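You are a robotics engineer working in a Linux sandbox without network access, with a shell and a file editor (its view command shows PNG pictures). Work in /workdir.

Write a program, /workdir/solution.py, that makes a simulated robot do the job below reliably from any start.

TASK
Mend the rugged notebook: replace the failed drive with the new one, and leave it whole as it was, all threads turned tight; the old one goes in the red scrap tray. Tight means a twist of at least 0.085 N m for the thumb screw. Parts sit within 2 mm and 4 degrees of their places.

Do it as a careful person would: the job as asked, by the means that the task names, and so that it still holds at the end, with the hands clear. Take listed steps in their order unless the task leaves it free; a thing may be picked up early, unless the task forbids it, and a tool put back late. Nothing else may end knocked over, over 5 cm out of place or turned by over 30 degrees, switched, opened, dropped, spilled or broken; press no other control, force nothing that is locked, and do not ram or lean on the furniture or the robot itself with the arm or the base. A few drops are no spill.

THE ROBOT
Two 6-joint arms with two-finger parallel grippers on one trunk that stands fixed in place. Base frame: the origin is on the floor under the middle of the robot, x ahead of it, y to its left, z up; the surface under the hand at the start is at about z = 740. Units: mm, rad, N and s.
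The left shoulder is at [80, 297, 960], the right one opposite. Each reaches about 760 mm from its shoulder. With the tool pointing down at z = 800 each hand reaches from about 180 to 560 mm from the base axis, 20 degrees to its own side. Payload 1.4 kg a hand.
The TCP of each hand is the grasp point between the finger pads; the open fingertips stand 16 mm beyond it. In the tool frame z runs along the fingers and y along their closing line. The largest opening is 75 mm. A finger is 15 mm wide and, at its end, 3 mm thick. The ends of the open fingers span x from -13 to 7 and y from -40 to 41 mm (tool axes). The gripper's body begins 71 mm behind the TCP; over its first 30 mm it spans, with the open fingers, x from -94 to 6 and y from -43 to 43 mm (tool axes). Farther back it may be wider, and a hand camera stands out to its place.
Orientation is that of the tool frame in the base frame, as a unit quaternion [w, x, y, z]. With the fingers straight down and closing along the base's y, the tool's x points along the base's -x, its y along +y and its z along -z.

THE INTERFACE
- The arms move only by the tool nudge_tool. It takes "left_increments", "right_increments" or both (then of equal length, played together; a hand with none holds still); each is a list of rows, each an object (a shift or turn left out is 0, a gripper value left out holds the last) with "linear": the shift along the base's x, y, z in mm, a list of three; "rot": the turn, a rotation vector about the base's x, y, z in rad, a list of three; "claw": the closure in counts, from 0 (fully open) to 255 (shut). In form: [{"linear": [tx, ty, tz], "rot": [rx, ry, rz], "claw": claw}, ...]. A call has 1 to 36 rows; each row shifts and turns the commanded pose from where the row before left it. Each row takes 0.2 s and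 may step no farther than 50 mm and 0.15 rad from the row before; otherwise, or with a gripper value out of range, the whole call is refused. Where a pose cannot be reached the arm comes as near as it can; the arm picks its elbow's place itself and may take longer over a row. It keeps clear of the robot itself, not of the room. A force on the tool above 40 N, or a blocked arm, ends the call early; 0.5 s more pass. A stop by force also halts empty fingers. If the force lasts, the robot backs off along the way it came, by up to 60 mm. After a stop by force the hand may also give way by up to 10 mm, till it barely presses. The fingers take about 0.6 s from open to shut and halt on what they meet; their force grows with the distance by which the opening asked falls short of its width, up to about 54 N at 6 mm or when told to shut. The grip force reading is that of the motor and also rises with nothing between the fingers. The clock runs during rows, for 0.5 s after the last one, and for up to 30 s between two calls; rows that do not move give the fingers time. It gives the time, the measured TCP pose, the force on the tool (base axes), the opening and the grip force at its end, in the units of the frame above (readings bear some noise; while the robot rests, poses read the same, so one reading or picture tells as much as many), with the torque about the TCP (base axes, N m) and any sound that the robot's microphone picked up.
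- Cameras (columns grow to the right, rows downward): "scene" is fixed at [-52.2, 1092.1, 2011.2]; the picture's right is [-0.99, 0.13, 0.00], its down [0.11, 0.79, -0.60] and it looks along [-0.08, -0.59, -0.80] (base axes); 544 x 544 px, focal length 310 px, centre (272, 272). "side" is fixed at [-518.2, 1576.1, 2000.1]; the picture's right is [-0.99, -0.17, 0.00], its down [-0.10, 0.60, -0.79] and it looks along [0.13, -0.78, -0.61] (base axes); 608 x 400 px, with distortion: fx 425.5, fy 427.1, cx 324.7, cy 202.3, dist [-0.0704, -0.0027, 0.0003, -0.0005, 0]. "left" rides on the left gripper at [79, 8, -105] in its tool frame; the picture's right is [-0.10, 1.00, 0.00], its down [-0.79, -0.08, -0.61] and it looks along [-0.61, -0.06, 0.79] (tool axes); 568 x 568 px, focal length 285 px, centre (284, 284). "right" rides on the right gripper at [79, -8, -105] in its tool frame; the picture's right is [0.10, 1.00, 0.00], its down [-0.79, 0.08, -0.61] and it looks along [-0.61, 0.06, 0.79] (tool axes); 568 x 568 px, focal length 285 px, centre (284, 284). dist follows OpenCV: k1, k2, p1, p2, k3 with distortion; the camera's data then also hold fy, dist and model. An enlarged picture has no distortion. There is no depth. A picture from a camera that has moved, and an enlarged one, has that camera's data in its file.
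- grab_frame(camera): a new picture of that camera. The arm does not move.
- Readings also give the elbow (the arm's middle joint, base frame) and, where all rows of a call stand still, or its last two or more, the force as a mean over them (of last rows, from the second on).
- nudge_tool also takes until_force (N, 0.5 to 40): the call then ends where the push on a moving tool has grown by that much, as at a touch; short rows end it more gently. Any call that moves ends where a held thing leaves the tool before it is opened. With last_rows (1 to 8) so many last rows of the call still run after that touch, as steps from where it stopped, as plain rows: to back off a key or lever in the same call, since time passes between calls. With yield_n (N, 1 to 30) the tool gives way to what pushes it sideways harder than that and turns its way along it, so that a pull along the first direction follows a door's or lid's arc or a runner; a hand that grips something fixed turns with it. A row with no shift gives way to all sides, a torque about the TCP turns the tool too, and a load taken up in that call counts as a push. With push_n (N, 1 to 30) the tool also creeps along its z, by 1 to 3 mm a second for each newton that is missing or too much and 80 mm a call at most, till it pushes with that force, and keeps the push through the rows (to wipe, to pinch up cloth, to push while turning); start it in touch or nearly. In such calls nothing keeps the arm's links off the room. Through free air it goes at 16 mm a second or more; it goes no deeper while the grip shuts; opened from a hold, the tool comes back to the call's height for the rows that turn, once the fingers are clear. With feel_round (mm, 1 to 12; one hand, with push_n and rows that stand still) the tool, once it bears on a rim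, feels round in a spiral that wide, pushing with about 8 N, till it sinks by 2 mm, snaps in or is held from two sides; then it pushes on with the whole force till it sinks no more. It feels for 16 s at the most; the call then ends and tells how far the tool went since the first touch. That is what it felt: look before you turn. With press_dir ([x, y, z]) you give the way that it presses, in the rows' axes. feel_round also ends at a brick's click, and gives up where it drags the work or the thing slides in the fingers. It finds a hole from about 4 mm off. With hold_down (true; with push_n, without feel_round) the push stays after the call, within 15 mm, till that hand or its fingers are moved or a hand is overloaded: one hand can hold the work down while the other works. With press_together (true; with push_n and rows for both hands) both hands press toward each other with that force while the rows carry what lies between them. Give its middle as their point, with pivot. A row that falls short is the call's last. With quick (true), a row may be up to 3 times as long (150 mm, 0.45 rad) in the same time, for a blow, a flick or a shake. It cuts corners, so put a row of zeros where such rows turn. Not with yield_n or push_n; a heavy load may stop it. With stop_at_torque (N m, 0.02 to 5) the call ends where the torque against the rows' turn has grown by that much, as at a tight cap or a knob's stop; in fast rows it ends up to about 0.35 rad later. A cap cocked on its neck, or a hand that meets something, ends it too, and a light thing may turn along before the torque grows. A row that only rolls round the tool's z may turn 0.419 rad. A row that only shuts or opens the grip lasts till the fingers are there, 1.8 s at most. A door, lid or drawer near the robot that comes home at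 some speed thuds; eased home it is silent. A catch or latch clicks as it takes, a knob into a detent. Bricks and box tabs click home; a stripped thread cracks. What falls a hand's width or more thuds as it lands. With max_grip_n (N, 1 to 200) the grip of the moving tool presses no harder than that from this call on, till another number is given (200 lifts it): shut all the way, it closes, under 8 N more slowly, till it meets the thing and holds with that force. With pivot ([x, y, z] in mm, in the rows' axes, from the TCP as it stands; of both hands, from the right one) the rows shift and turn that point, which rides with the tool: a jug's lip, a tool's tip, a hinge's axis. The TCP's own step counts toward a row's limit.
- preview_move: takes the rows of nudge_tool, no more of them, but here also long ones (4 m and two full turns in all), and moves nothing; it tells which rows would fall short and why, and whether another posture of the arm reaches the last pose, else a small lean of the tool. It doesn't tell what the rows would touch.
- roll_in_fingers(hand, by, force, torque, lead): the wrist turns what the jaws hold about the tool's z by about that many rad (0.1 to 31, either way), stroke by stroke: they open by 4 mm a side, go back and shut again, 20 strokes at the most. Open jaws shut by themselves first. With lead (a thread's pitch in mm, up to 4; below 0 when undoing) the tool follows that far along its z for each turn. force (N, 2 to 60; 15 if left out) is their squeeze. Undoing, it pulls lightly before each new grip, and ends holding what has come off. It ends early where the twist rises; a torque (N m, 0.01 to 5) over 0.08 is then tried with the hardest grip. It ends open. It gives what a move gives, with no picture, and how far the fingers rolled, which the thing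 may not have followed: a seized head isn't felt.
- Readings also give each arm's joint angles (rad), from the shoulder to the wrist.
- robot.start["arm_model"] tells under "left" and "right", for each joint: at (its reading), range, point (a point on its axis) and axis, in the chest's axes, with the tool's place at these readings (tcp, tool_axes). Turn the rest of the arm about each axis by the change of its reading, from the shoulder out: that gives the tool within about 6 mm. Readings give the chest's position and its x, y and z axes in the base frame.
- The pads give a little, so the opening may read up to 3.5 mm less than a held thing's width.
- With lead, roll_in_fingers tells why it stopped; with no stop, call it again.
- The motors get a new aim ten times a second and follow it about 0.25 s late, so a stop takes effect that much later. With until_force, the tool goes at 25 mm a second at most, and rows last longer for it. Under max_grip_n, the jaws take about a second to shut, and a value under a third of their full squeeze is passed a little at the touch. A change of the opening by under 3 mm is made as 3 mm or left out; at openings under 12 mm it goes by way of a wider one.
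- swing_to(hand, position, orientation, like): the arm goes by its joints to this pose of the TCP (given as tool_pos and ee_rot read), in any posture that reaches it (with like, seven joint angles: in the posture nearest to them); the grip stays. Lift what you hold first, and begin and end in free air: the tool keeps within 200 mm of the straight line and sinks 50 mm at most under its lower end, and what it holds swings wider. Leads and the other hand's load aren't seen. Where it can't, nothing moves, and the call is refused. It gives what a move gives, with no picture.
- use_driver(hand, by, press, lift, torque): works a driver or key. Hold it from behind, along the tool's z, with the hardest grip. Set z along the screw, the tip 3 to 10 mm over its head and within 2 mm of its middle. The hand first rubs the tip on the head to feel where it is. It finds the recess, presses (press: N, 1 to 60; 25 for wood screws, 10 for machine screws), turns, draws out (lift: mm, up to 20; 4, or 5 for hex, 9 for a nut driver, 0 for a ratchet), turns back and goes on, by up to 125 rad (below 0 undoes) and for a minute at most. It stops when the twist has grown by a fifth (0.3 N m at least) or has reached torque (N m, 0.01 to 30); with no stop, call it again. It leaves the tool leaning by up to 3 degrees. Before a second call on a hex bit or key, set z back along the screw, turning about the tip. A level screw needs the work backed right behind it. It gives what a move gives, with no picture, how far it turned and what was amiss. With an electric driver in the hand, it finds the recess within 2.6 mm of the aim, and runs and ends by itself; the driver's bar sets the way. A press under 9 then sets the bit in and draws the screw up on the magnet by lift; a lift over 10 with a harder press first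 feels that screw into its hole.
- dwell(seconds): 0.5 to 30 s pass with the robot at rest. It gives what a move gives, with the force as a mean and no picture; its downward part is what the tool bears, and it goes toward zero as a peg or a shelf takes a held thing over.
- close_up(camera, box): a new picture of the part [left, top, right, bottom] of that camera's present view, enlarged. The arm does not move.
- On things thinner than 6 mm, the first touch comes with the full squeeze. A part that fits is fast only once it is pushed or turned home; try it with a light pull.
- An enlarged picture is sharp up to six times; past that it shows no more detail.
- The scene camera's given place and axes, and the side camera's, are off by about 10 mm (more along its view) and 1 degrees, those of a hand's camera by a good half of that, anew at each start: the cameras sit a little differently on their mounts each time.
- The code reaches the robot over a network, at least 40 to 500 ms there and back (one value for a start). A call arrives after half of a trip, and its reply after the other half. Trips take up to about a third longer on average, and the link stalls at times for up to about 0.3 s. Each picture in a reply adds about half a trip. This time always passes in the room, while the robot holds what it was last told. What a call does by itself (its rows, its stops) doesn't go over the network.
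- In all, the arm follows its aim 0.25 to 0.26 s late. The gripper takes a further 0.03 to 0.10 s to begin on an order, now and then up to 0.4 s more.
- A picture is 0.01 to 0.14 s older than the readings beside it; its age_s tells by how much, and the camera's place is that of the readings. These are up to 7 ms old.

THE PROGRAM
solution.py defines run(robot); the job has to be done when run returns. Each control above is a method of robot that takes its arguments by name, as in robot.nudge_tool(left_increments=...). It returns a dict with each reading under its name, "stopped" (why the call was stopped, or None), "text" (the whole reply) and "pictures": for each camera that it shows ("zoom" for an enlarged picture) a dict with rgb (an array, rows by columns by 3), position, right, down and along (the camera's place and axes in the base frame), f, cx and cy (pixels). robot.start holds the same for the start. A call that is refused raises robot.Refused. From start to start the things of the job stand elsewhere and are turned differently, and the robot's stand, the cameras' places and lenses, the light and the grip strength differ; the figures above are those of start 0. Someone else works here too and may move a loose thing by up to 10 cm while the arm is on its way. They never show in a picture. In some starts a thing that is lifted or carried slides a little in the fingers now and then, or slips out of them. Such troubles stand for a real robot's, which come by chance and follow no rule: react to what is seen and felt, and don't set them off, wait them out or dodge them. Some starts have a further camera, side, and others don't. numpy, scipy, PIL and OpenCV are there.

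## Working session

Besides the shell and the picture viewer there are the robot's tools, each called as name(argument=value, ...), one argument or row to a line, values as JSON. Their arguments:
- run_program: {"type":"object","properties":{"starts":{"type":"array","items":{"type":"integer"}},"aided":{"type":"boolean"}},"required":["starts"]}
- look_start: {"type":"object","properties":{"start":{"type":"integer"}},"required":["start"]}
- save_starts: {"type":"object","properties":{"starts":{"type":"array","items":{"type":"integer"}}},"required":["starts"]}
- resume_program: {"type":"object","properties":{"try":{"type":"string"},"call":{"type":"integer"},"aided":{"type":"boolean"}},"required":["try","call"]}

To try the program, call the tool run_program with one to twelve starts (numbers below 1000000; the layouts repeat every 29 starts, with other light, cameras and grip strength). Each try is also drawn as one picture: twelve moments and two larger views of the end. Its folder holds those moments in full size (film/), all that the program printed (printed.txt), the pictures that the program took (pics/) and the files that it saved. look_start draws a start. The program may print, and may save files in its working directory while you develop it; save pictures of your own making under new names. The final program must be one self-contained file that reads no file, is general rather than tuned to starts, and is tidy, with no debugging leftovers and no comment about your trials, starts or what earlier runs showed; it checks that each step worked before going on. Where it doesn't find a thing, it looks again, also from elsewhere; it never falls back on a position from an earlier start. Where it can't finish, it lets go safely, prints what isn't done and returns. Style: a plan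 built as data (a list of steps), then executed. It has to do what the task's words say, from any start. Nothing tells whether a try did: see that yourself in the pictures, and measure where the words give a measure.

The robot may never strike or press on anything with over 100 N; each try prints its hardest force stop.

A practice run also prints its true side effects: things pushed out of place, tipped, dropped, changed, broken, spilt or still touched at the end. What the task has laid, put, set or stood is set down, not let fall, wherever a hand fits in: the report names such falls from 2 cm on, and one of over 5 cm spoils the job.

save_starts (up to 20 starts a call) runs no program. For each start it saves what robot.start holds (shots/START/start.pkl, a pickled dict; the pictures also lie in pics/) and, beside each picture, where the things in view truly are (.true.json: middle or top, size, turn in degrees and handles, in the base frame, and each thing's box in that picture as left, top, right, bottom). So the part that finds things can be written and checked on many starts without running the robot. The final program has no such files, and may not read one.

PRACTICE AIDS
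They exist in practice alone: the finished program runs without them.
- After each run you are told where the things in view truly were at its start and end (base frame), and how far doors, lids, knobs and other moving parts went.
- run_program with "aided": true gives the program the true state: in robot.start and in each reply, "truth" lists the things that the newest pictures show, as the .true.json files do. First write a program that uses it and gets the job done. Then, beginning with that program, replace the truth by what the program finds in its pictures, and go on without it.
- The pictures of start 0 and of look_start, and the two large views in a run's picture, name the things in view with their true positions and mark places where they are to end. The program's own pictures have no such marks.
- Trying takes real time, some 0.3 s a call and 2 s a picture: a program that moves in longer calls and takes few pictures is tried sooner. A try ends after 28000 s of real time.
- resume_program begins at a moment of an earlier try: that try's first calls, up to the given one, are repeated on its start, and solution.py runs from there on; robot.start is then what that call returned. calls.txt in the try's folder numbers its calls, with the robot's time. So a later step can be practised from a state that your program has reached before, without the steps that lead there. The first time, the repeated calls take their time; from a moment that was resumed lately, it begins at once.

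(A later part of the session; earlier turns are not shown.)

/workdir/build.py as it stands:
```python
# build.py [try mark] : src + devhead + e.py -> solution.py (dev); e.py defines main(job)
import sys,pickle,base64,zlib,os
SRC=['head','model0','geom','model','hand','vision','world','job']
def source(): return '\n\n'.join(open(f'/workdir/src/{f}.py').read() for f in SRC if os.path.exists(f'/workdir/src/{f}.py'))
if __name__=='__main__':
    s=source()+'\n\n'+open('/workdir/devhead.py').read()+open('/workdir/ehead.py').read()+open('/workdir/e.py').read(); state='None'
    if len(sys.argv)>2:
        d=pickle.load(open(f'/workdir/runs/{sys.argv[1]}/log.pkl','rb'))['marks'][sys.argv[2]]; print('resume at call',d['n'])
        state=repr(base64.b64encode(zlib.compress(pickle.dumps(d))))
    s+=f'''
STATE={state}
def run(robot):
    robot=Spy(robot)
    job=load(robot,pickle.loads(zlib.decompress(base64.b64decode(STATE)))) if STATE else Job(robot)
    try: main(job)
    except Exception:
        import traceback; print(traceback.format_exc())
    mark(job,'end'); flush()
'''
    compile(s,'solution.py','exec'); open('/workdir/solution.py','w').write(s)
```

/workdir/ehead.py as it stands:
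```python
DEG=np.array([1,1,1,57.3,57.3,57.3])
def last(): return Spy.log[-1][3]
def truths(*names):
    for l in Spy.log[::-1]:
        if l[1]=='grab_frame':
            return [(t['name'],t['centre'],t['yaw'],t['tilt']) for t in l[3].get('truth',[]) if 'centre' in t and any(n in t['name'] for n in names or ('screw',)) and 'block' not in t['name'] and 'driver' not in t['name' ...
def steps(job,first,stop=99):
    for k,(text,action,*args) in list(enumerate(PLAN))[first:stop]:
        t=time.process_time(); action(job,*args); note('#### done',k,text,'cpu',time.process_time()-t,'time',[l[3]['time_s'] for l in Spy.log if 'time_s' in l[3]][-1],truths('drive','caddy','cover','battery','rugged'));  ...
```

```bash
cd /workdir && wc -l src/* devhead.py ehead.py e.py build.py && cat src/head.py src/geom.py src/hand.py
```

```text
   56 src/geom.py
  217 src/hand.py
   11 src/head.py
  424 src/job.py
   95 src/model.py
  207 src/vision.py
  234 src/world.py
   46 devhead.py
    9 ehead.py
   25 e.py
   20 build.py
 1344 total
from collections import namedtuple
from functools import cached_property
from itertools import product, takewhile

import cv2
import numpy as np
from numpy.linalg import inv, norm
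from scipy import fft
from scipy.ndimage import map_coordinates
from scipy.optimize import least_squares
from scipy.spatial.transform import Rotation
# ---------------------------------------------------------------- poses (4 x 4 matrices; mm and rad)

def pose(position=(0, 0, 0), turn=(0, 0, 0)):
    T = np.eye(4)
    T[:3, :3] = cv2.Rodrigues(np.array(turn, float))[0]
    T[:3, 3] = position
    return T


def placed(x, y, z, yaw=0.0):
    return pose((x, y, z), (0, 0, yaw))


def yaw_of(T):
    return np.arctan2(T[1, 0] - T[0, 1], T[0, 0] + T[1, 1])


def apply(T, points):
    return np.asarray(points, float) @ T[:3, :3].T + T[:3, 3]


def gap(A, B):
    """The shift and the turn, in the base's axes, that lead from pose B to pose A."""
    return np.r_[A[:3, 3] - B[:3, 3], Rotation.from_matrix(A[:3, :3] @ B[:3, :3].T).as_rotvec()]


def moved(T, step):
    """Pose T shifted, and turned about its own origin, in the base's axes."""
    step = np.r_[step, np.zeros(6 - len(step))]
    return pose(T[:3, 3] + step[:3], step[3:]) @ pose(-T[:3, 3]) @ T


def raised(T, height):
    return moved(T, (0, 0, height))


def stepped(T, step):
    """Pose T shifted and turned in its own axes."""
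    return T @ pose(step[:3], step[3:])


def pointing(position, yaw, tilt):
    """A tool pose: fingers down, then tilted about their closing line away from the camera, then turned by yaw."""
    return placed(*position, yaw) @ pose(turn=(0, np.pi - tilt, 0))


def eased(count):
    """Shares of a way, one for each row, that begin and end gently."""
    t = np.arange(1, count + 1) / count
    return t * t * (3 - 2 * t)


def carried(T):
    """The step, in its own axes, of a frame that rides at pose T on another, for each step of that other."""
    back = T[:3, :3].T
    return np.block([[back, -back @ np.cross(np.eye(3), T[:3, 3])], [0 * back, back]])
# ---------------------------------------------------------------- an arm with soft joints, and where its tool truly is

JOINTS = [0, 1, 3, 4, 5, 6]
STIFFNESS = np.array([80e3, 80e3, 80e3, 10e3, 10e3, 10e3])      # N mm a rad
FRICTION = np.array([5.5, 13, 11, 7, 5, 7]) * 1e-3              # rad by which a joint trails its aim
TREMOR = np.array([2.5, 3, 5.5, 4.5, 2.5, 3]) * 1e-3            # rad by which it lands elsewhere each time
BACKLASH = np.array([2.9, 0.4, 0.4, 0.4, 1.0, 1.0]) * 1e-3      # rad by which a link trails its motor
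COARSE = np.array([True, True, True, False, False, False])      # joints that can't make fine steps
ERROR_SPREAD = np.r_[5, 5, 5, np.full(6, 0.02), np.full(3, 3.0), 0.03, 0.03, 0.05]
ERROR_DRIFT = np.r_[np.full(3, 0.3), np.full(6, 0.001), np.full(3, 0.3), np.full(3, 0.002)]
OPEN = 75.0
TRUNK = 195.0       # how far ahead the hand's camera has to stay
DOWNWARD = np.array([0, 0, -1, 0, 0, 0])


class Trouble(Exception):
    """A step can't be done."""


class Stopped(Trouble):
    """A move has ended early."""


class Hand:
    """One arm. Its poses are the true ones, which an error model, fed by the pictures, gets from the readings."""

    def __init__(self, robot, name):
        start, model = robot.start, robot.start["arm_model"][name]
        chest = np.array(start["chest position"])
        self.robot, self.name, self.side = robot, name, 1 if name == "left" else -1
        self.zero, self.limits = np.array(model["at"])[JOINTS], np.array(model["range"])[JOINTS]
        self.limits = np.clip(self.limits + [0.03, -0.03], [[-9], [-9], [0.4], [-9], [-9], [-9]], 9)
        self.points, axes = np.array(model["point"])[JOINTS] + chest, np.array(model["axis"])[JOINTS]
        self.axes = axes / norm(axes, axis=1, keepdims=True)
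        self.home = pose(model["tcp"] + chest, Rotation.from_matrix(np.array(model["tool_axes"]).T).as_rotvec())
        self.error, self.wander = np.zeros(15), ERROR_SPREAD ** 2
        self.lag, self.lag_doubt = np.array([0 * FRICTION, FRICTION]), np.array([FRICTION, 0.3 * FRICTION]) ** 2
        self.play, self.adrift, self.other, self.heard = np.zeros(6), False, None, ""
        self.motors = np.array(start[name + "_joint angles"])[JOINTS]
        self.read(start)
        self.aim = self.read_pose
        self.mount = inv(self.read_pose) @ camera_pose(start["pictures"][name])

    # -- kinematics

    def nominal(self, q):
        """The tool's pose at these joint angles by the arm's model, and how it changes with them."""
        T, axes, points = np.eye(4), np.empty((6, 3)), np.empty((6, 3))
        for k, angle in enumerate(q - self.zero):
            axes[k], points[k] = T[:3, :3] @ self.axes[k], apply(T, self.points[k])
            joint = pose(turn=self.axes[k] * angle)
            joint[:3, 3] = self.points[k] - joint[:3, :3] @ self.points[k]
            T = T @ joint
        T = T @ self.home
        return T, np.r_[np.cross(axes, T[:3, 3] - points).T, axes.T]

    def true(self, q):
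        T, J = self.nominal(q + self.error[3:9])
        return stepped(pose(self.error[:3]) @ T, self.error[9:]), J

    @property
    def links(self):
        return self.motors + self.play

    @property
    def pose(self):
        return self.true(self.links)[0]

    def bearing(self, T):
        return np.arctan2(*(T[1::-1, 3] - self.points[0, 1::-1]))

    def solve(self, T, q=None):
        """The joint angles that come nearest to pose T, and by how much (mm) they miss it."""
        if q is None:
            bearing = self.bearing(T)
            roll = (np.arctan2(-T[0, 1], T[1, 1]) - bearing + np.pi) % (2 * np.pi) - np.pi
            q = np.array([-bearing, 0.6, 1.5, 0.6, np.pi / 2, roll])
        weights = np.array([1, 1, 1, 200, 200, 200])
        for _ in range(40):
            now, J = self.true(q)
            miss, J = gap(T, now) * weights, J * weights[:, None]
            step = np.linalg.solve(J.T @ J + 25 * np.eye(6), J.T @ miss)
            before, q = q, np.clip(q + step * min(1, 0.3 / (np.abs(step).max() + 1e-12)), *self.limits.T)
            if np.abs(q - before).max() < 3e-5:
                break
        return q, norm(miss)

    def sway(self):
        """How the tool's pose, in its own axes, follows the error."""
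        T, J = self.true(self.links)
        return np.hstack([np.kron(np.eye(2), T[:3, :3].T) @ np.hstack([np.eye(6, 3), J]), np.eye(6)])

    # -- moving

    def read(self, reply):
        w, x, y, z = reply[self.name + "_ee_rot"]
        self.read_pose = pose(reply[self.name + "_tool_pos"], Rotation.from_quat([x, y, z, w]).as_rotvec())
        q = np.array(reply[self.name + "_joint angles"])[JOINTS]
        T, J = self.nominal(q)
        q = q + J[:3].T @ np.linalg.solve(J[:3] @ J[:3].T + 1e4 * np.eye(3), gap(self.read_pose, T)[:3])
        travel = q - self.motors
        self.motors, self.play = q, np.clip(self.play - travel, -BACKLASH, BACKLASH)
        self.wander = self.wander + ERROR_DRIFT ** 2 * min(0.05 + 2 * np.abs(travel).max(), 1)
        self.lag_doubt += (np.array([[0.25], [0.12]]) * FRICTION) ** 2 * min(0.1 + 2 * np.abs(travel).max(), 1)
        self.opening = reply[self.name + "_opening"]
        self.force = np.array(reply.get(self.name + "_mean force", reply[self.name + "_contact_force"]))
        self.torque = np.array(reply[self.name + "_torque"])

    def drive(self, path, loads=None, opening=None, still=0, **options):
        """Sets the jaws, then plays joint angles, one set a row, led by what friction and the loads on the work take."""
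        rows, aims, way, last = [], [self.aim], np.zeros(6), self.links
        if opening is not None:
            rows, aims = [{"claw": int(np.clip(255 * (1 - opening / OPEN), 0, 255))}] * 2, aims * 3
        for k, q in enumerate(path):
            moving = np.abs(q - last) > 1e-3
            way, last = np.where(moving, np.sign(q - last), way), np.where(moving, q, last)
            motors = q + np.where(way, way * BACKLASH, -self.play)
            lead = self.lag[0] + way * self.lag[1]
            if loads is not None:
                lead = lead + self.nominal(q)[1].T @ np.broadcast_to(loads, (len(path), 6))[k] / STIFFNESS
            step = gap(self.nominal(motors + lead)[0], aims[-1])
            count = int(max(norm(step[:3]) / 48, norm(step[3:]) / 0.145)) + 1
            rows += [{"linear": list(step[:3] / count), "rot": list(step[3:] / count)}] * count
            aims += [moved(aims[-1], step * (n + 1) / count) for n in range(count)]
        rows += [{"linear": [0, 0, 0]}] * still
        aims += aims[-1:] * still
        self.heard = ""
        for first in range(0, len(rows), 36):
            reply = self.robot.nudge_tool(**{self.name + "_increments": rows[first:first + 36]}, **options)
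            self.read(reply)
            self.aim, self.heard = aims[first:first + 37][-1], self.heard + reply.get("heard", "")
            if reply["stopped"]:
                for hand in (self, self.other):
                    hand.read(reply)
                    hand.aim, hand.adrift = hand.nominal(hand.motors + hand.lag[0])[0], True
                raise Stopped(reply["stopped"])
        if loads is None and way.any():
            self.adapt(motors - self.motors, way)

    def adapt(self, shortfall, way):
        """Learns from a move through free air by how much each joint trails its aim."""
        doubt = self.lag_doubt.sum(0) + TREMOR ** 2
        if self.adrift:
            self.aim, self.adrift = self.nominal(self.motors + self.lag[0] + way * self.lag[1])[0], False
            self.lag_doubt[0] += FRICTION ** 2
        elif (shortfall ** 2 > 36 * doubt).any():
            note("blocked", shortfall * 1e3)
            self.adrift = True
        else:
            gain = np.abs(way) * self.lag_doubt / doubt
            self.lag = self.lag + gain * shortfall * [np.ones(6), way]
            self.lag[1] = np.clip(self.lag[1], 0.5 * FRICTION, 2 * FRICTION)
            self.lag_doubt = self.lag_doubt * (1 - gain)

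    def track(self, poses):
        path = [self.links]
        for T in poses:
            path.append(self.solve(T, path[-1])[0])
        return path[1:]

    def line(self, T, speed, start=None):
        """Joint angles along the straight way to pose T, at about this speed (mm a second)."""
        start = self.pose if start is None else start
        step = gap(T, start)
        count = int(np.ceil(max(norm(step[:3]), 250 * norm(step[3:])) / (0.2 * speed))) + 1
        return self.track(moved(start, step * share) for share in eased(count))

    def travel(self, *poses, speed=120, opening=None):
        """Goes through free air from pose to pose: straight with the TCP, and turning the way that the wrist can."""
        path = [self.links]
        for T in poses:
            begin, end = path[-1], self.solve(T)[0]
            start, goal = self.true(begin)[0][:3, 3], T[:3, 3]
            for share in eased(int(max(norm(goal - start), 200 * np.abs(end - begin).max()) / (0.2 * speed)) + 3):
                q = begin + share * (end - begin)
                between = self.true(q)[0]
                between[:3, 3] = start + share * (goal - start)
                between[0, 3] += max(TRUNK - (between @ self.mount)[0, 3], 0)
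                path.append(self.solve(between, q)[0])
        self.drive(path[1:], opening=opening, still=2)

    def settle(self, T, within=0.7, span=30.0, point=(0, 0, 0), tries=6):
        """Corrects in free air till a point of the tool, and a level thing of this span round it, are at pose T."""
        weights = np.array([1, 1, 0.25, 0.15 * span + 10, 0.15 * span + 10, span])
        for attempt in range(tries + 1):
            now, J = self.true(self.links)
            miss = gap(T @ pose(point), now @ pose(point)) * weights
            if norm(miss) < within or attempt == tries:
                return norm(miss)
            J[:3] += np.cross(J[3:].T, now[:3, :3] @ point).T
            J = J * weights[:, None]
            step = np.linalg.solve(J.T @ J + np.diag(np.where(COARSE, 1e9, 400)), J.T @ miss)
            if norm(miss - J @ step) > 0.7 * within:
                step = np.linalg.solve(J.T @ J + 400 * np.eye(6), J.T @ miss)
            self.drive([self.links + step], still=2)

    def press(self, T, force, speed=20, opening=None, start=0):
        """Goes straight to pose T, where it is to meet something, and bears down on that: from one force to another."""
        path = self.line(T, speed)
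        forces = np.linspace(start, force, int(abs(force - start) / 3) + 2)[1:]
        self.drive(path + path[-1:] * len(forces), np.outer([start] * len(path) + list(forces), DOWNWARD), opening, still=2)

    def expect_load(self):
        """Allows for the arm to sag otherwise from now on."""
        self.lag_doubt[0] += (1.5 * FRICTION) ** 2

    def jaws(self, opening, grip=200):
        self.drive([], opening=opening, still=1, max_grip_n=grip)

    def reaches(self, T):
        """Whether pose T is in reach, with the hand and its camera clear of the trunk."""
        return T[0, 3] > TRUNK + 52 and (T @ self.mount)[0, 3] > TRUNK and self.solve(T)[1] < 0.3


def camera_pose(picture):
    axes = np.array([picture["right"], picture["down"], picture["along"]]).T
    return pose(picture["position"], Rotation.from_matrix(axes).as_rotvec())
```

```bash
cd /workdir && cat src/job.py
```

```text
# ---------------------------------------------------------------- the skills

QUARTER = np.pi / 2
DRIVE_GRIPS = (0, 0, 10.8), [(-QUARTER, 5.2), (QUARTER, 5.2), (0, 22), (np.pi, 22)]
GRIPS = {   # the spot that the fingertips reach down to; for each way of taking the thing, the hand's yaw and the width
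    "battery": ((0, 0, 19.8), [(-QUARTER, 51.6), (QUARTER, 51.6)]),
    "cover": ((0, 0, 4.8), [(-QUARTER, 11.6), (QUARTER, 11.6)]),
    "caddy": ((0, -39.4, 13.2), [(0, 5), (np.pi, 5)]),
    "old drive": DRIVE_GRIPS, "new drive": DRIVE_GRIPS}
ENTRY = {"battery": 18.5, "cover": 5.5, "caddy": 10, "new drive": 6.5}      # how far over its seat a part first meets it
RIM = (-52, -131, 46)       # where the other hand holds the notebook down
SCREWS = {"cover": ("left screw", "right screw"), "caddy": ("inner screw",)}
PITCH, THREAD, HEAD = 0.7, 5.0, 12.8        # of a thumb screw: mm a turn, how far it runs in, its width in the jaws
LEFT_AREA, RIGHT_AREA = (-60, 230), (-140, -220)    # beside the notebook: where parts wait, where they change hands
SAFE = BENCH + 75

Site = namedtuple("Site", "base at")


def pinching(spot, yaw, tilt):
    """The tool pose whose fingertips reach down to a spot and close on what stands on it."""
    T = pointing((0, 0, 0), yaw, tilt)
    T[:3, 3] = np.array(spot) - [*apply(T, (0.5, 0, 12.5))[:2], apply(T, [(6, 0, 16), (-6, 0, 16)])[:, 2].min()]
    return T


def require(fact, complaint):
    if not fact:
        raise Trouble(complaint)


class Job(World):

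    # -- getting about

    def held(self, hand):
        return next((part for part in self.parts.values() if part.hand is hand), None)

    def fly(self, hand, T, opening=None):
        """Goes to pose T over everything that stands on the bench."""
        part = self.held(hand)
        low = apply(part.at, part.corners) if part else np.array([(0, 0, 20)])
        ends = [raised(end, max(SAFE - apply(end, low)[:, 2].min(), 0)) for end in (hand.pose, T)]
        stops = [stop for stop, before in zip([*ends, T], [hand.pose, *ends]) if norm(gap(stop, before) * [1, 1, 1, 99, 99, 99]) > 2]
        if opening is not None and hand.pose[2, 3] < ends[0][2, 3] - 2:
            hand.travel(stops.pop(0))
        hand.travel(*stops, speed=110 if part else 170, opening=opening)

    def retire(self, hand):
        """Takes a hand out of the other's way."""
        T = pointing((310, 420 * hand.side, 980), 0, 0.2)
        if norm(gap(T, hand.pose)[:3]) > 30:
            self.fly(hand, T)

    def align(self, hand, aim, within, *needed, **where):
        """Looks and corrects in turn till the tool is at the pose that aim() gives."""
        for _ in range(4):
            before = aim()
            require(self.look(hand, *needed), "I don't see the " + " and the ".join(part.name for part in needed))
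            was = hand.links
            miss = hand.settle(aim(), within, **where)
            note("  align", miss, gap(aim(), hand.pose) * DEG)
            if np.abs(hand.links - was).max() < 0.01 and norm(gap(aim(), before)[:3]) < 1:
                return

    # -- finding

    def calibrate(self, hand):
        """Finds how the camera truly sits on the gripper, from the fingertips before the wall."""
        for height, tilt in ((1080, 1.15), (1120, 1.25), (1150, 1.05)):
            hand.travel(pointing((380, 300 * hand.side, height), 0, tilt), speed=200)
            rays, tips = [], []
            for opening in (25, OPEN):
                hand.drive([], opening=opening, still=3)
                view = View(self.robot.close_up(camera=hand.name, box=[150, 130, 430, 410])["pictures"]["zoom"])
                rays += [view.rays(pixel)[:2] for pixel in fingertips(view)]
                tips += [(6, side * (hand.opening / 2 + 1.57), 15.5) for side in (-1, 1)]

            def misses(step):
                at = apply(inv(moved(hand.mount, step)), tips)
                return np.r_[1400 * (at[:, :2] / at[:, 2:] - rays).ravel(), step[:3] / 6, step[3:] / 0.01]

            fit = least_squares(misses, np.zeros(6)) if len(rays) == len(tips) else None
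            note("calibrate", fit and fit.cost, fit and fit.x * DEG)
            if fit and fit.cost < 20:
                hand.mount = moved(hand.mount, fit.x)
                return
        raise Trouble(f"I don't see the {hand.name} fingertips")

    def overlook(self, hand, place, height=240):
        """Takes a picture from high over a place on the bench."""
        self.retire(hand.other)
        self.fly(hand, pointing((max(place[0] - 30, 285), place[1], BENCH + height), 0, 0.05), OPEN)
        return self.view(hand)

    def find(self, part, hand, place):
        """Looks for a thing round a place, from one side after the other."""
        for offset in ((0, 0), (70, 0), (0, 110), (0, -110), (-70, 0), (120, 100), (120, -100)):
            if self.spot(part, hand, self.overlook(hand, np.add(place[:2], offset))):
                return
        raise Trouble(f"I don't find the {part.name}")

    def survey(self):
        for hand in self.hands:
            self.calibrate(hand)
        self.notebook.at = pose()
        for name in ("cover", "battery", *SCREWS["cover"]):
            self.seat(self.parts[name])
        self.find(self.notebook, self.left, (410, 190))
        for hand, place, yaw, tilt in ((self.left, (-10, 0, 160), 0, 0.2), (self.left, (0, 20, 120), -QUARTER, 0.25),
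                                       (self.right, (-100, -130, 190), 0.7, 0.3), (self.right, (-40, -120, 110), 0.7, 0.7)):
            self.retire(hand.other)
            self.fly(hand, self.notebook.at @ pointing(place, yaw, tilt), OPEN)
            require(self.look(hand, self.notebook), "I don't see the notebook")

    def sites(self, hand, area, shape, yaws, leaving=None):
        """Free places on the bench for a thing of this shape, those nearest to an area first."""
        middle = apply(self.notebook.at, (*area, 0))
        points, bare = self.bare(hand, self.overlook(hand, middle + (0, 50 * hand.side, 0)))
        found = []
        if leaving:
            bare[leaving.covers(points, 10)] = 1
        for yaw in yaws:
            outline = apply(placed(0, 0, 0, yaw), shape.corners + 12 * np.sign(shape.corners))[:, :2] / CELL + 40
            kernel = cv2.fillConvexPoly(np.zeros((81, 81), np.uint8), cv2.convexHull(np.round(outline).astype(np.int32)), 1)
            free = points[::3, ::3][cv2.erode(bare, kernel)[::3, ::3] > 0]
            found += [(norm(at - middle), placed(*at[:2], 0, yaw + yaw_of(self.notebook.at))) for at in free]
        note("sites", len(found))
        return [Site(self.bench, T) for _, T in sorted(found, key=lambda pair: pair[0])[:150]]

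    # -- taking and putting

    def grips(self, part, hand, T, tilts=(0.25, 0.35, 0.45)):
        """The ways (the tool's pose on the thing, the width) in which a hand can hold a thing that is at pose T."""
        spot, ways = GRIPS[part.name]
        for tilt, (yaw, width) in product(tilts, ways):
            if self.reaches(hand, T @ pinching(spot, yaw, tilt)):
                yield pinching(spot, yaw, tilt), width

    def reaches(self, hand, T):
        return hand.reaches(T) and hand.reaches(raised(T, 70))

    def route(self, part, hand, sites, start=None, **how):
        """The grip, its width and the first of these sites to which a hand can take a thing; None if there is none."""
        grips = list(self.grips(part, hand, part.at if start is None else start, **how))
        for site in sites if grips else ():
            for grip, width in grips:
                if self.reaches(hand, site.base.at @ site.at @ grip):
                    return grip, width, site
        return None

    def grasp(self, part, hand, grip, width):
        self.retire(hand.other)
        self.fly(hand, raised(part.at @ grip, 60), OPEN)
        needed = part.base if part.base is self.notebook else part
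        if not self.look(hand, needed):
            self.find(needed, hand, needed.at[:3, 3])
            raise Trouble(f"the {needed.name} has been moved")
        hand.travel(raised(part.at @ grip, 20), speed=70)
        self.align(hand, lambda: raised(part.at @ grip, 18), 1.0, needed)
        hand.press(part.at @ grip, 1, 25, width + 12)
        note("  at grip", gap(hand.pose, part.at @ grip) * DEG, hand.force)
        hand.jaws(0)
        note("  shut", hand.opening, gap(hand.pose, part.at @ grip) * DEG)
        require(-3.5 < hand.opening - width < 1.5, f"the fingers have missed the {part.name}")
        self.attach(part, hand)
        self.look(hand)

    def lift(self, part):
        """Lifts a thing that should be free, and doesn't force one that isn't."""
        hand, start = part.hand, part.hand.pose
        hand.drive(hand.line(raised(start, 14), 20), DOWNWARD * 0, still=2)
        note("  lifted", gap(hand.pose, start) * DEG, hand.force)
        require(hand.pose[2, 3] > start[2, 3] + 4, f"the {part.name} doesn't come up")
        hand.drive(hand.line(raised(start, 35), 40), DOWNWARD * 0, still=1)
        hand.expect_load()

    def pull(self, part):
        """Pulls a clipped part straight up, while the other hand holds the notebook down."""
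        hand, other = part.hand, part.hand.other
        hold = pinching(RIM, other.bearing(self.notebook.at @ pose(RIM)) - yaw_of(self.notebook.at) - 0.1, 0.85)
        self.fly(other, self.notebook.at @ moved(hold, (-30, -35, 40)), 0)
        self.look(other)
        other.travel(raised(self.notebook.at @ hold, 12), raised(self.notebook.at @ hold, 7), speed=60)
        other.settle(raised(self.notebook.at @ hold, 5), 2.5)
        other.press(self.notebook.at @ hold, 20)
        note("  holding", gap(other.pose, self.notebook.at @ hold) * DEG, other.force)
        start = hand.pose
        hand.drive(hand.line(raised(start, 65), 25), DOWNWARD * 0, still=2)
        note("  pulled", gap(hand.pose, start) * DEG, hand.force, hand.heard)
        require(hand.pose[2, 3] > start[2, 3] + 40, f"the {part.name} doesn't come out")
        hand.expect_load()
        other.press(self.notebook.at @ hold, 0, start=20)
        other.travel(raised(self.notebook.at @ hold, 12), self.notebook.at @ moved(hold, (-30, -35, 40)), speed=80)
        self.retire(other)
        self.loosen(self.notebook, 1)

    def put(self, part, site):
        """Sets a held thing down."""
        hand = part.hand

        def aim(height):
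            return raised(site.base.at @ site.at, height) @ inv(part.at)

        self.fly(hand, aim(35))
        require(self.look(hand, part), f"I don't see the {part.name} in the hand")
        hand.travel(aim(10), speed=50)
        self.look(hand)
        hand.settle(aim(8), 2, point=part.at[:3, 3])
        hand.press(aim(0), 2)
        note("  put", gap(hand.pose, aim(0)) * DEG, hand.force)
        self.rest(part, site.base, site.at[2, 3])
        self.release(hand)
        hand.travel(raised(hand.pose, 25), opening=OPEN)
        require(self.look(hand, part), f"I don't see the {part.name} where I have put it")

    def release(self, hand):
        hand.jaws(hand.opening + 13)
        hand.expect_load()
        hand.drive(hand.line(raised(hand.pose, 25), 50), still=1)

    def offset(self, part):
        """How far a part lies beside its seat, and how high over it its highest corner is."""
        T = inv(self.notebook.at @ SEATS[part.name]) @ part.pose
        note("  offset", gap(T, pose()) * DEG, apply(T, part.corners)[:, 2])
        return norm(T[:2, 3]), apply(T, part.corners)[:, 2].max()

    def insert(self, part):
        """Lowers a held part into its seat."""
        hand, entry = part.hand, ENTRY[part.name]

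        def aim(height):
            return raised(self.notebook.at @ SEATS[part.name], height) @ inv(part.at)

        self.fly(hand, aim(entry + 25))
        require(self.look(hand, part, self.notebook), f"I don't see the {part.name} over the notebook")
        mark(self, "over " + part.name)
        for _ in range(6):
            hand.travel(aim(entry + 4), speed=40)
            self.align(hand, lambda: aim(entry + 3), 0.7, part, span=np.abs(part.corners).max(), point=part.at[:3, 3])
            hand.press(aim(max(entry - 4, 0)), 1, 15)
            self.look(hand)
            if self.offset(part)[1] > entry - 1.5:
                continue
            hand.press(aim(0), 3, 15)
            self.look(hand)
            if self.offset(part)[1] < 3:
                return aim
        raise Trouble(f"the {part.name} doesn't go into its seat")

    def click(self, part, aim):
        """Presses a clip-in part home."""
        hand, before = part.hand, 3
        for force in (10, 16, 22, 28):
            hand.press(aim(0), force, start=before)
            note("  pressed", force, gap(hand.pose, aim(0)) * DEG, hand.force, hand.heard)
            before = force
            if hand.heard:
                break
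        hand.press(aim(0), 0, start=before)
        start = hand.pose
        hand.press(aim(0), -5)
        note("  tried", gap(hand.pose, start) * DEG, hand.force)
        hand.press(aim(0), 0, start=-5)

    # -- screws

    def stroke(self, hand, seat):
        """The tilt, and the yaws from and to, with which the hand turns a screw farthest in one stroke."""
        bearing, best = hand.bearing(seat) - yaw_of(seat), (0,)
        for tilt in (0.25, 0.35, 0.45, 0.55, 0.65, 0.72):
            ends = []
            for way in SIDES:
                yaws = bearing + way * np.arange(0, 1.55, 0.1)
                ends += list(takewhile(lambda yaw: hand.reaches(seat @ pinching((0, 0, 12), yaw, tilt)), yaws))[-1:]
            if ends:
                best = max(best, (ends[0] - ends[1] - 1.5 * tilt, tilt, ends[1], ends[0]))
        require(best[0] > 0, "a screw is out of reach")
        return best[1:]

    def work(self, screw, way):
        """Turns a thumb screw, stroke by stroke: out till it is free (way 1), or in till it is tight (way -1)."""
        hand = self.left
        self.retire(self.right)
        tilt, *ends = self.stroke(hand, self.notebook.at @ SEATS[screw.name])
        begin, end = ends[::way]
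        note("stroke", tilt, begin, end)

        def grip(yaw, height):
            return self.notebook.at @ SEATS[screw.name] @ pinching((0, 0, 1 + height), yaw, tilt)

        def arc(first, last, height, hop=0):
            shares = np.linspace(0, 1, int(abs(last - first) / 0.14) + 2)[1:]
            return hand.track(grip(first + (last - first) * s, height + hop * abs(np.sin(np.pi * s)) ** 0.5) for s in shares)

        def inspect(*yaws):
            self.seat(screw, THREAD / 2, (0.7, 0.7, 3, 0.05, 0.05, 0.01))
            for yaw in yaws:
                hand.travel(grip(yaw, 24), speed=170, opening=50)
                seen = self.look(hand, screw)
            note("  screw", gap(screw.at, self.notebook.at @ SEATS[screw.name]) * DEG, truths())
            require(seen, f"I don't see the {screw.name}")
            return (inv(self.notebook.at @ SEATS[screw.name]) @ screw.at)[2, 3]

        def turn(height, squeeze):
            hand.drive(arc(begin, end, height), DOWNWARD * (1 - way) * 0.75, 0, still=1, max_grip_n=squeeze)
            width, twist = hand.opening, hand.torque[2]
            note("  turn", height, width, twist, gap(hand.pose, grip(end, height))[:3])
            require(abs(width - HEAD) < 2, f"the fingers have missed the {screw.name}")
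            hand.drive(arc(end, begin, height, 3), opening=26, still=1)
            return twist

        self.fly(hand, grip(end, 24), 50)
        height = np.clip(inspect(end, begin), 0, THREAD)
        strokes = int(((THREAD - height if way > 0 else height) / PITCH + 0.5) * 2 * np.pi / abs(end - begin)) + 1
        hand.settle(grip(begin, 20), 1.2)
        hand.drive(hand.line(grip(begin, height), 30), opening=26, still=1)
        twists = []
        for count in range(strokes):
            height = np.clip(height + (end - begin) / 2 / np.pi * PITCH, 0, THREAD)
            twists.append(turn(height, 200 if way > 0 and count == 0 else 22))
        if way < 0:
            free, tight = np.median(twists[:5]), 0
            for _ in range(10):
                tight = tight + 1 if turn(0, 200) > free + 0.1 else 0
                if tight == 2:
                    break
            require(tight == 2, f"the {screw.name} doesn't get tight")
        hand.drive(hand.line(grip(begin, 24), 50), still=1)
        height = inspect(begin, end)
        require(height > THREAD - 1.5 if way > 0 else height < 1.5, f"the {screw.name} hasn't run its whole way")

    # -- the steps of the plan

    def undo(self, name):
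        self.work(self.parts[name], 1)

    def tighten(self, name):
        self.work(self.parts[name], -1)

    def remove(self, name, *bared):
        """Takes a part out of the notebook and sets it down on the left; the cover, with its screws, on the battery."""
        part, hand, battery = self.parts[name], self.left, self.parts["battery"]
        if name == "cover":
            sites = [Site(battery, placed(0, 0, battery.boxes[:, 5].max()))]
        else:
            sites = self.sites(hand, LEFT_AREA, self.parts["cover"] if part is battery else part, (QUARTER, 0))
        route = self.route(part, hand, sites)
        require(route, f"I find no place for the {name}")
        grip, width, site = route
        note("route", width, gap(grip, pointing((0, 0, 0), 0, 0)), site.at[:3, 3], yaw_of(site.at))
        self.grasp(part, hand, grip, width)
        for screw in SCREWS.get(name, ()):
            self.parts[screw].at = self.parts[screw].base = None
        for other in bared:
            self.seat(self.parts[other])
        (self.lift if name in SCREWS else self.pull)(part)
        self.put(part, site)

    def fit_in(self, name, *hidden):
        """Takes a part from the bench and fits it into its seat."""
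        part, hand = self.parts[name], self.left
        route = self.route(part, hand, [Site(self.notebook, SEATS[name])])
        require(route, f"I can't reach the {name}")
        self.grasp(part, hand, *route[:2])
        self.lift(part)
        aim = self.insert(part)
        if name not in SCREWS:
            self.click(part, aim)
        self.rest(part, self.notebook, SEATS[name][2, 3])
        self.release(hand)
        hand.travel(raised(hand.pose, 25), opening=OPEN)
        self.loosen(self.notebook, 0.5)
        require(self.look(hand, part), f"I don't see the {name} in its seat")
        beside, over = self.offset(part)
        require(beside < 2 and over < 2, f"the {name} doesn't sit in its place")

    def fetch(self, name):
        """Finds a thing on the right, and puts it where the left hand can take it to its seat."""
        part, seat = self.parts[name], [Site(self.notebook, SEATS[name])]
        self.find(part, self.right, apply(self.notebook.at, (*RIGHT_AREA, 0)) - (0, 60, 0))
        if not self.route(part, self.left, seat):
            sites = self.sites(self.right, RIGHT_AREA, part, np.arange(-1.5, 0.6, 0.5), part)
            self.carry(part, self.right, (site for site in sites if self.route(part, self.left, seat, site.base.at @ site.at)))

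    def carry(self, part, hand, sites, **how):
        route = self.route(part, hand, sites, **how)
        require(route, f"I find no way for the {part.name}")
        grip, width, site = route
        note("route", width, gap(grip, pointing((0, 0, 0), 0, 0)), site.at[:3, 3], yaw_of(site.at))
        self.grasp(part, hand, grip, width)
        self.lift(part)
        self.put(part, site)

    def scrap(self, name):
        """Hands a thing over to the right by way of the bench, and puts it in the tray."""
        part, tray, tilts = self.parts[name], self.parts["tray"], (0.25, 0.45, 0.6, 0.7, 0.8, 0.87)
        self.find(tray, self.right, apply(self.notebook.at, (60, -300, 0)))
        spots = [Site(tray, placed(x, y, 4, yaw)) for x, y in ((0, 0), (-11, -14), (11, 14)) for yaw in (0, np.pi)]
        if not self.route(part, self.right, spots, tilts=tilts):
            sites = self.sites(self.right, RIGHT_AREA, part, np.arange(-1.5, 1.6, 0.5), part)
            self.carry(part, self.left, (site for site in sites if self.route(part, self.right, spots, site.base.at @ site.at, tilts=tilts)))
        self.carry(part, self.right, spots, tilts=tilts)


PLAN = [
    ("find the notebook", Job.survey),
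    ("take out the battery", Job.remove, "battery"),
    ("undo the cover's left screw", Job.undo, "left screw"),
    ("undo the cover's right screw", Job.undo, "right screw"),
    ("take off the cover", Job.remove, "cover", "old drive", "caddy", "inner screw"),
    ("undo the caddy's screw", Job.undo, "inner screw"),
    ("take off the caddy", Job.remove, "caddy"),
    ("take out the failed drive", Job.remove, "old drive"),
    ("fetch the new drive", Job.fetch, "new drive"),
    ("fit the new drive", Job.fit_in, "new drive"),
    ("scrap the failed drive", Job.scrap, "old drive"),
    ("fit the caddy", Job.fit_in, "caddy"),
    ("tighten the caddy's screw", Job.tighten, "inner screw"),
    ("fit the cover", Job.fit_in, "cover"),
    ("tighten the cover's left screw", Job.tighten, "left screw"),
    ("tighten the cover's right screw", Job.tighten, "right screw"),
    ("fit the battery", Job.fit_in, "battery"),
]
```

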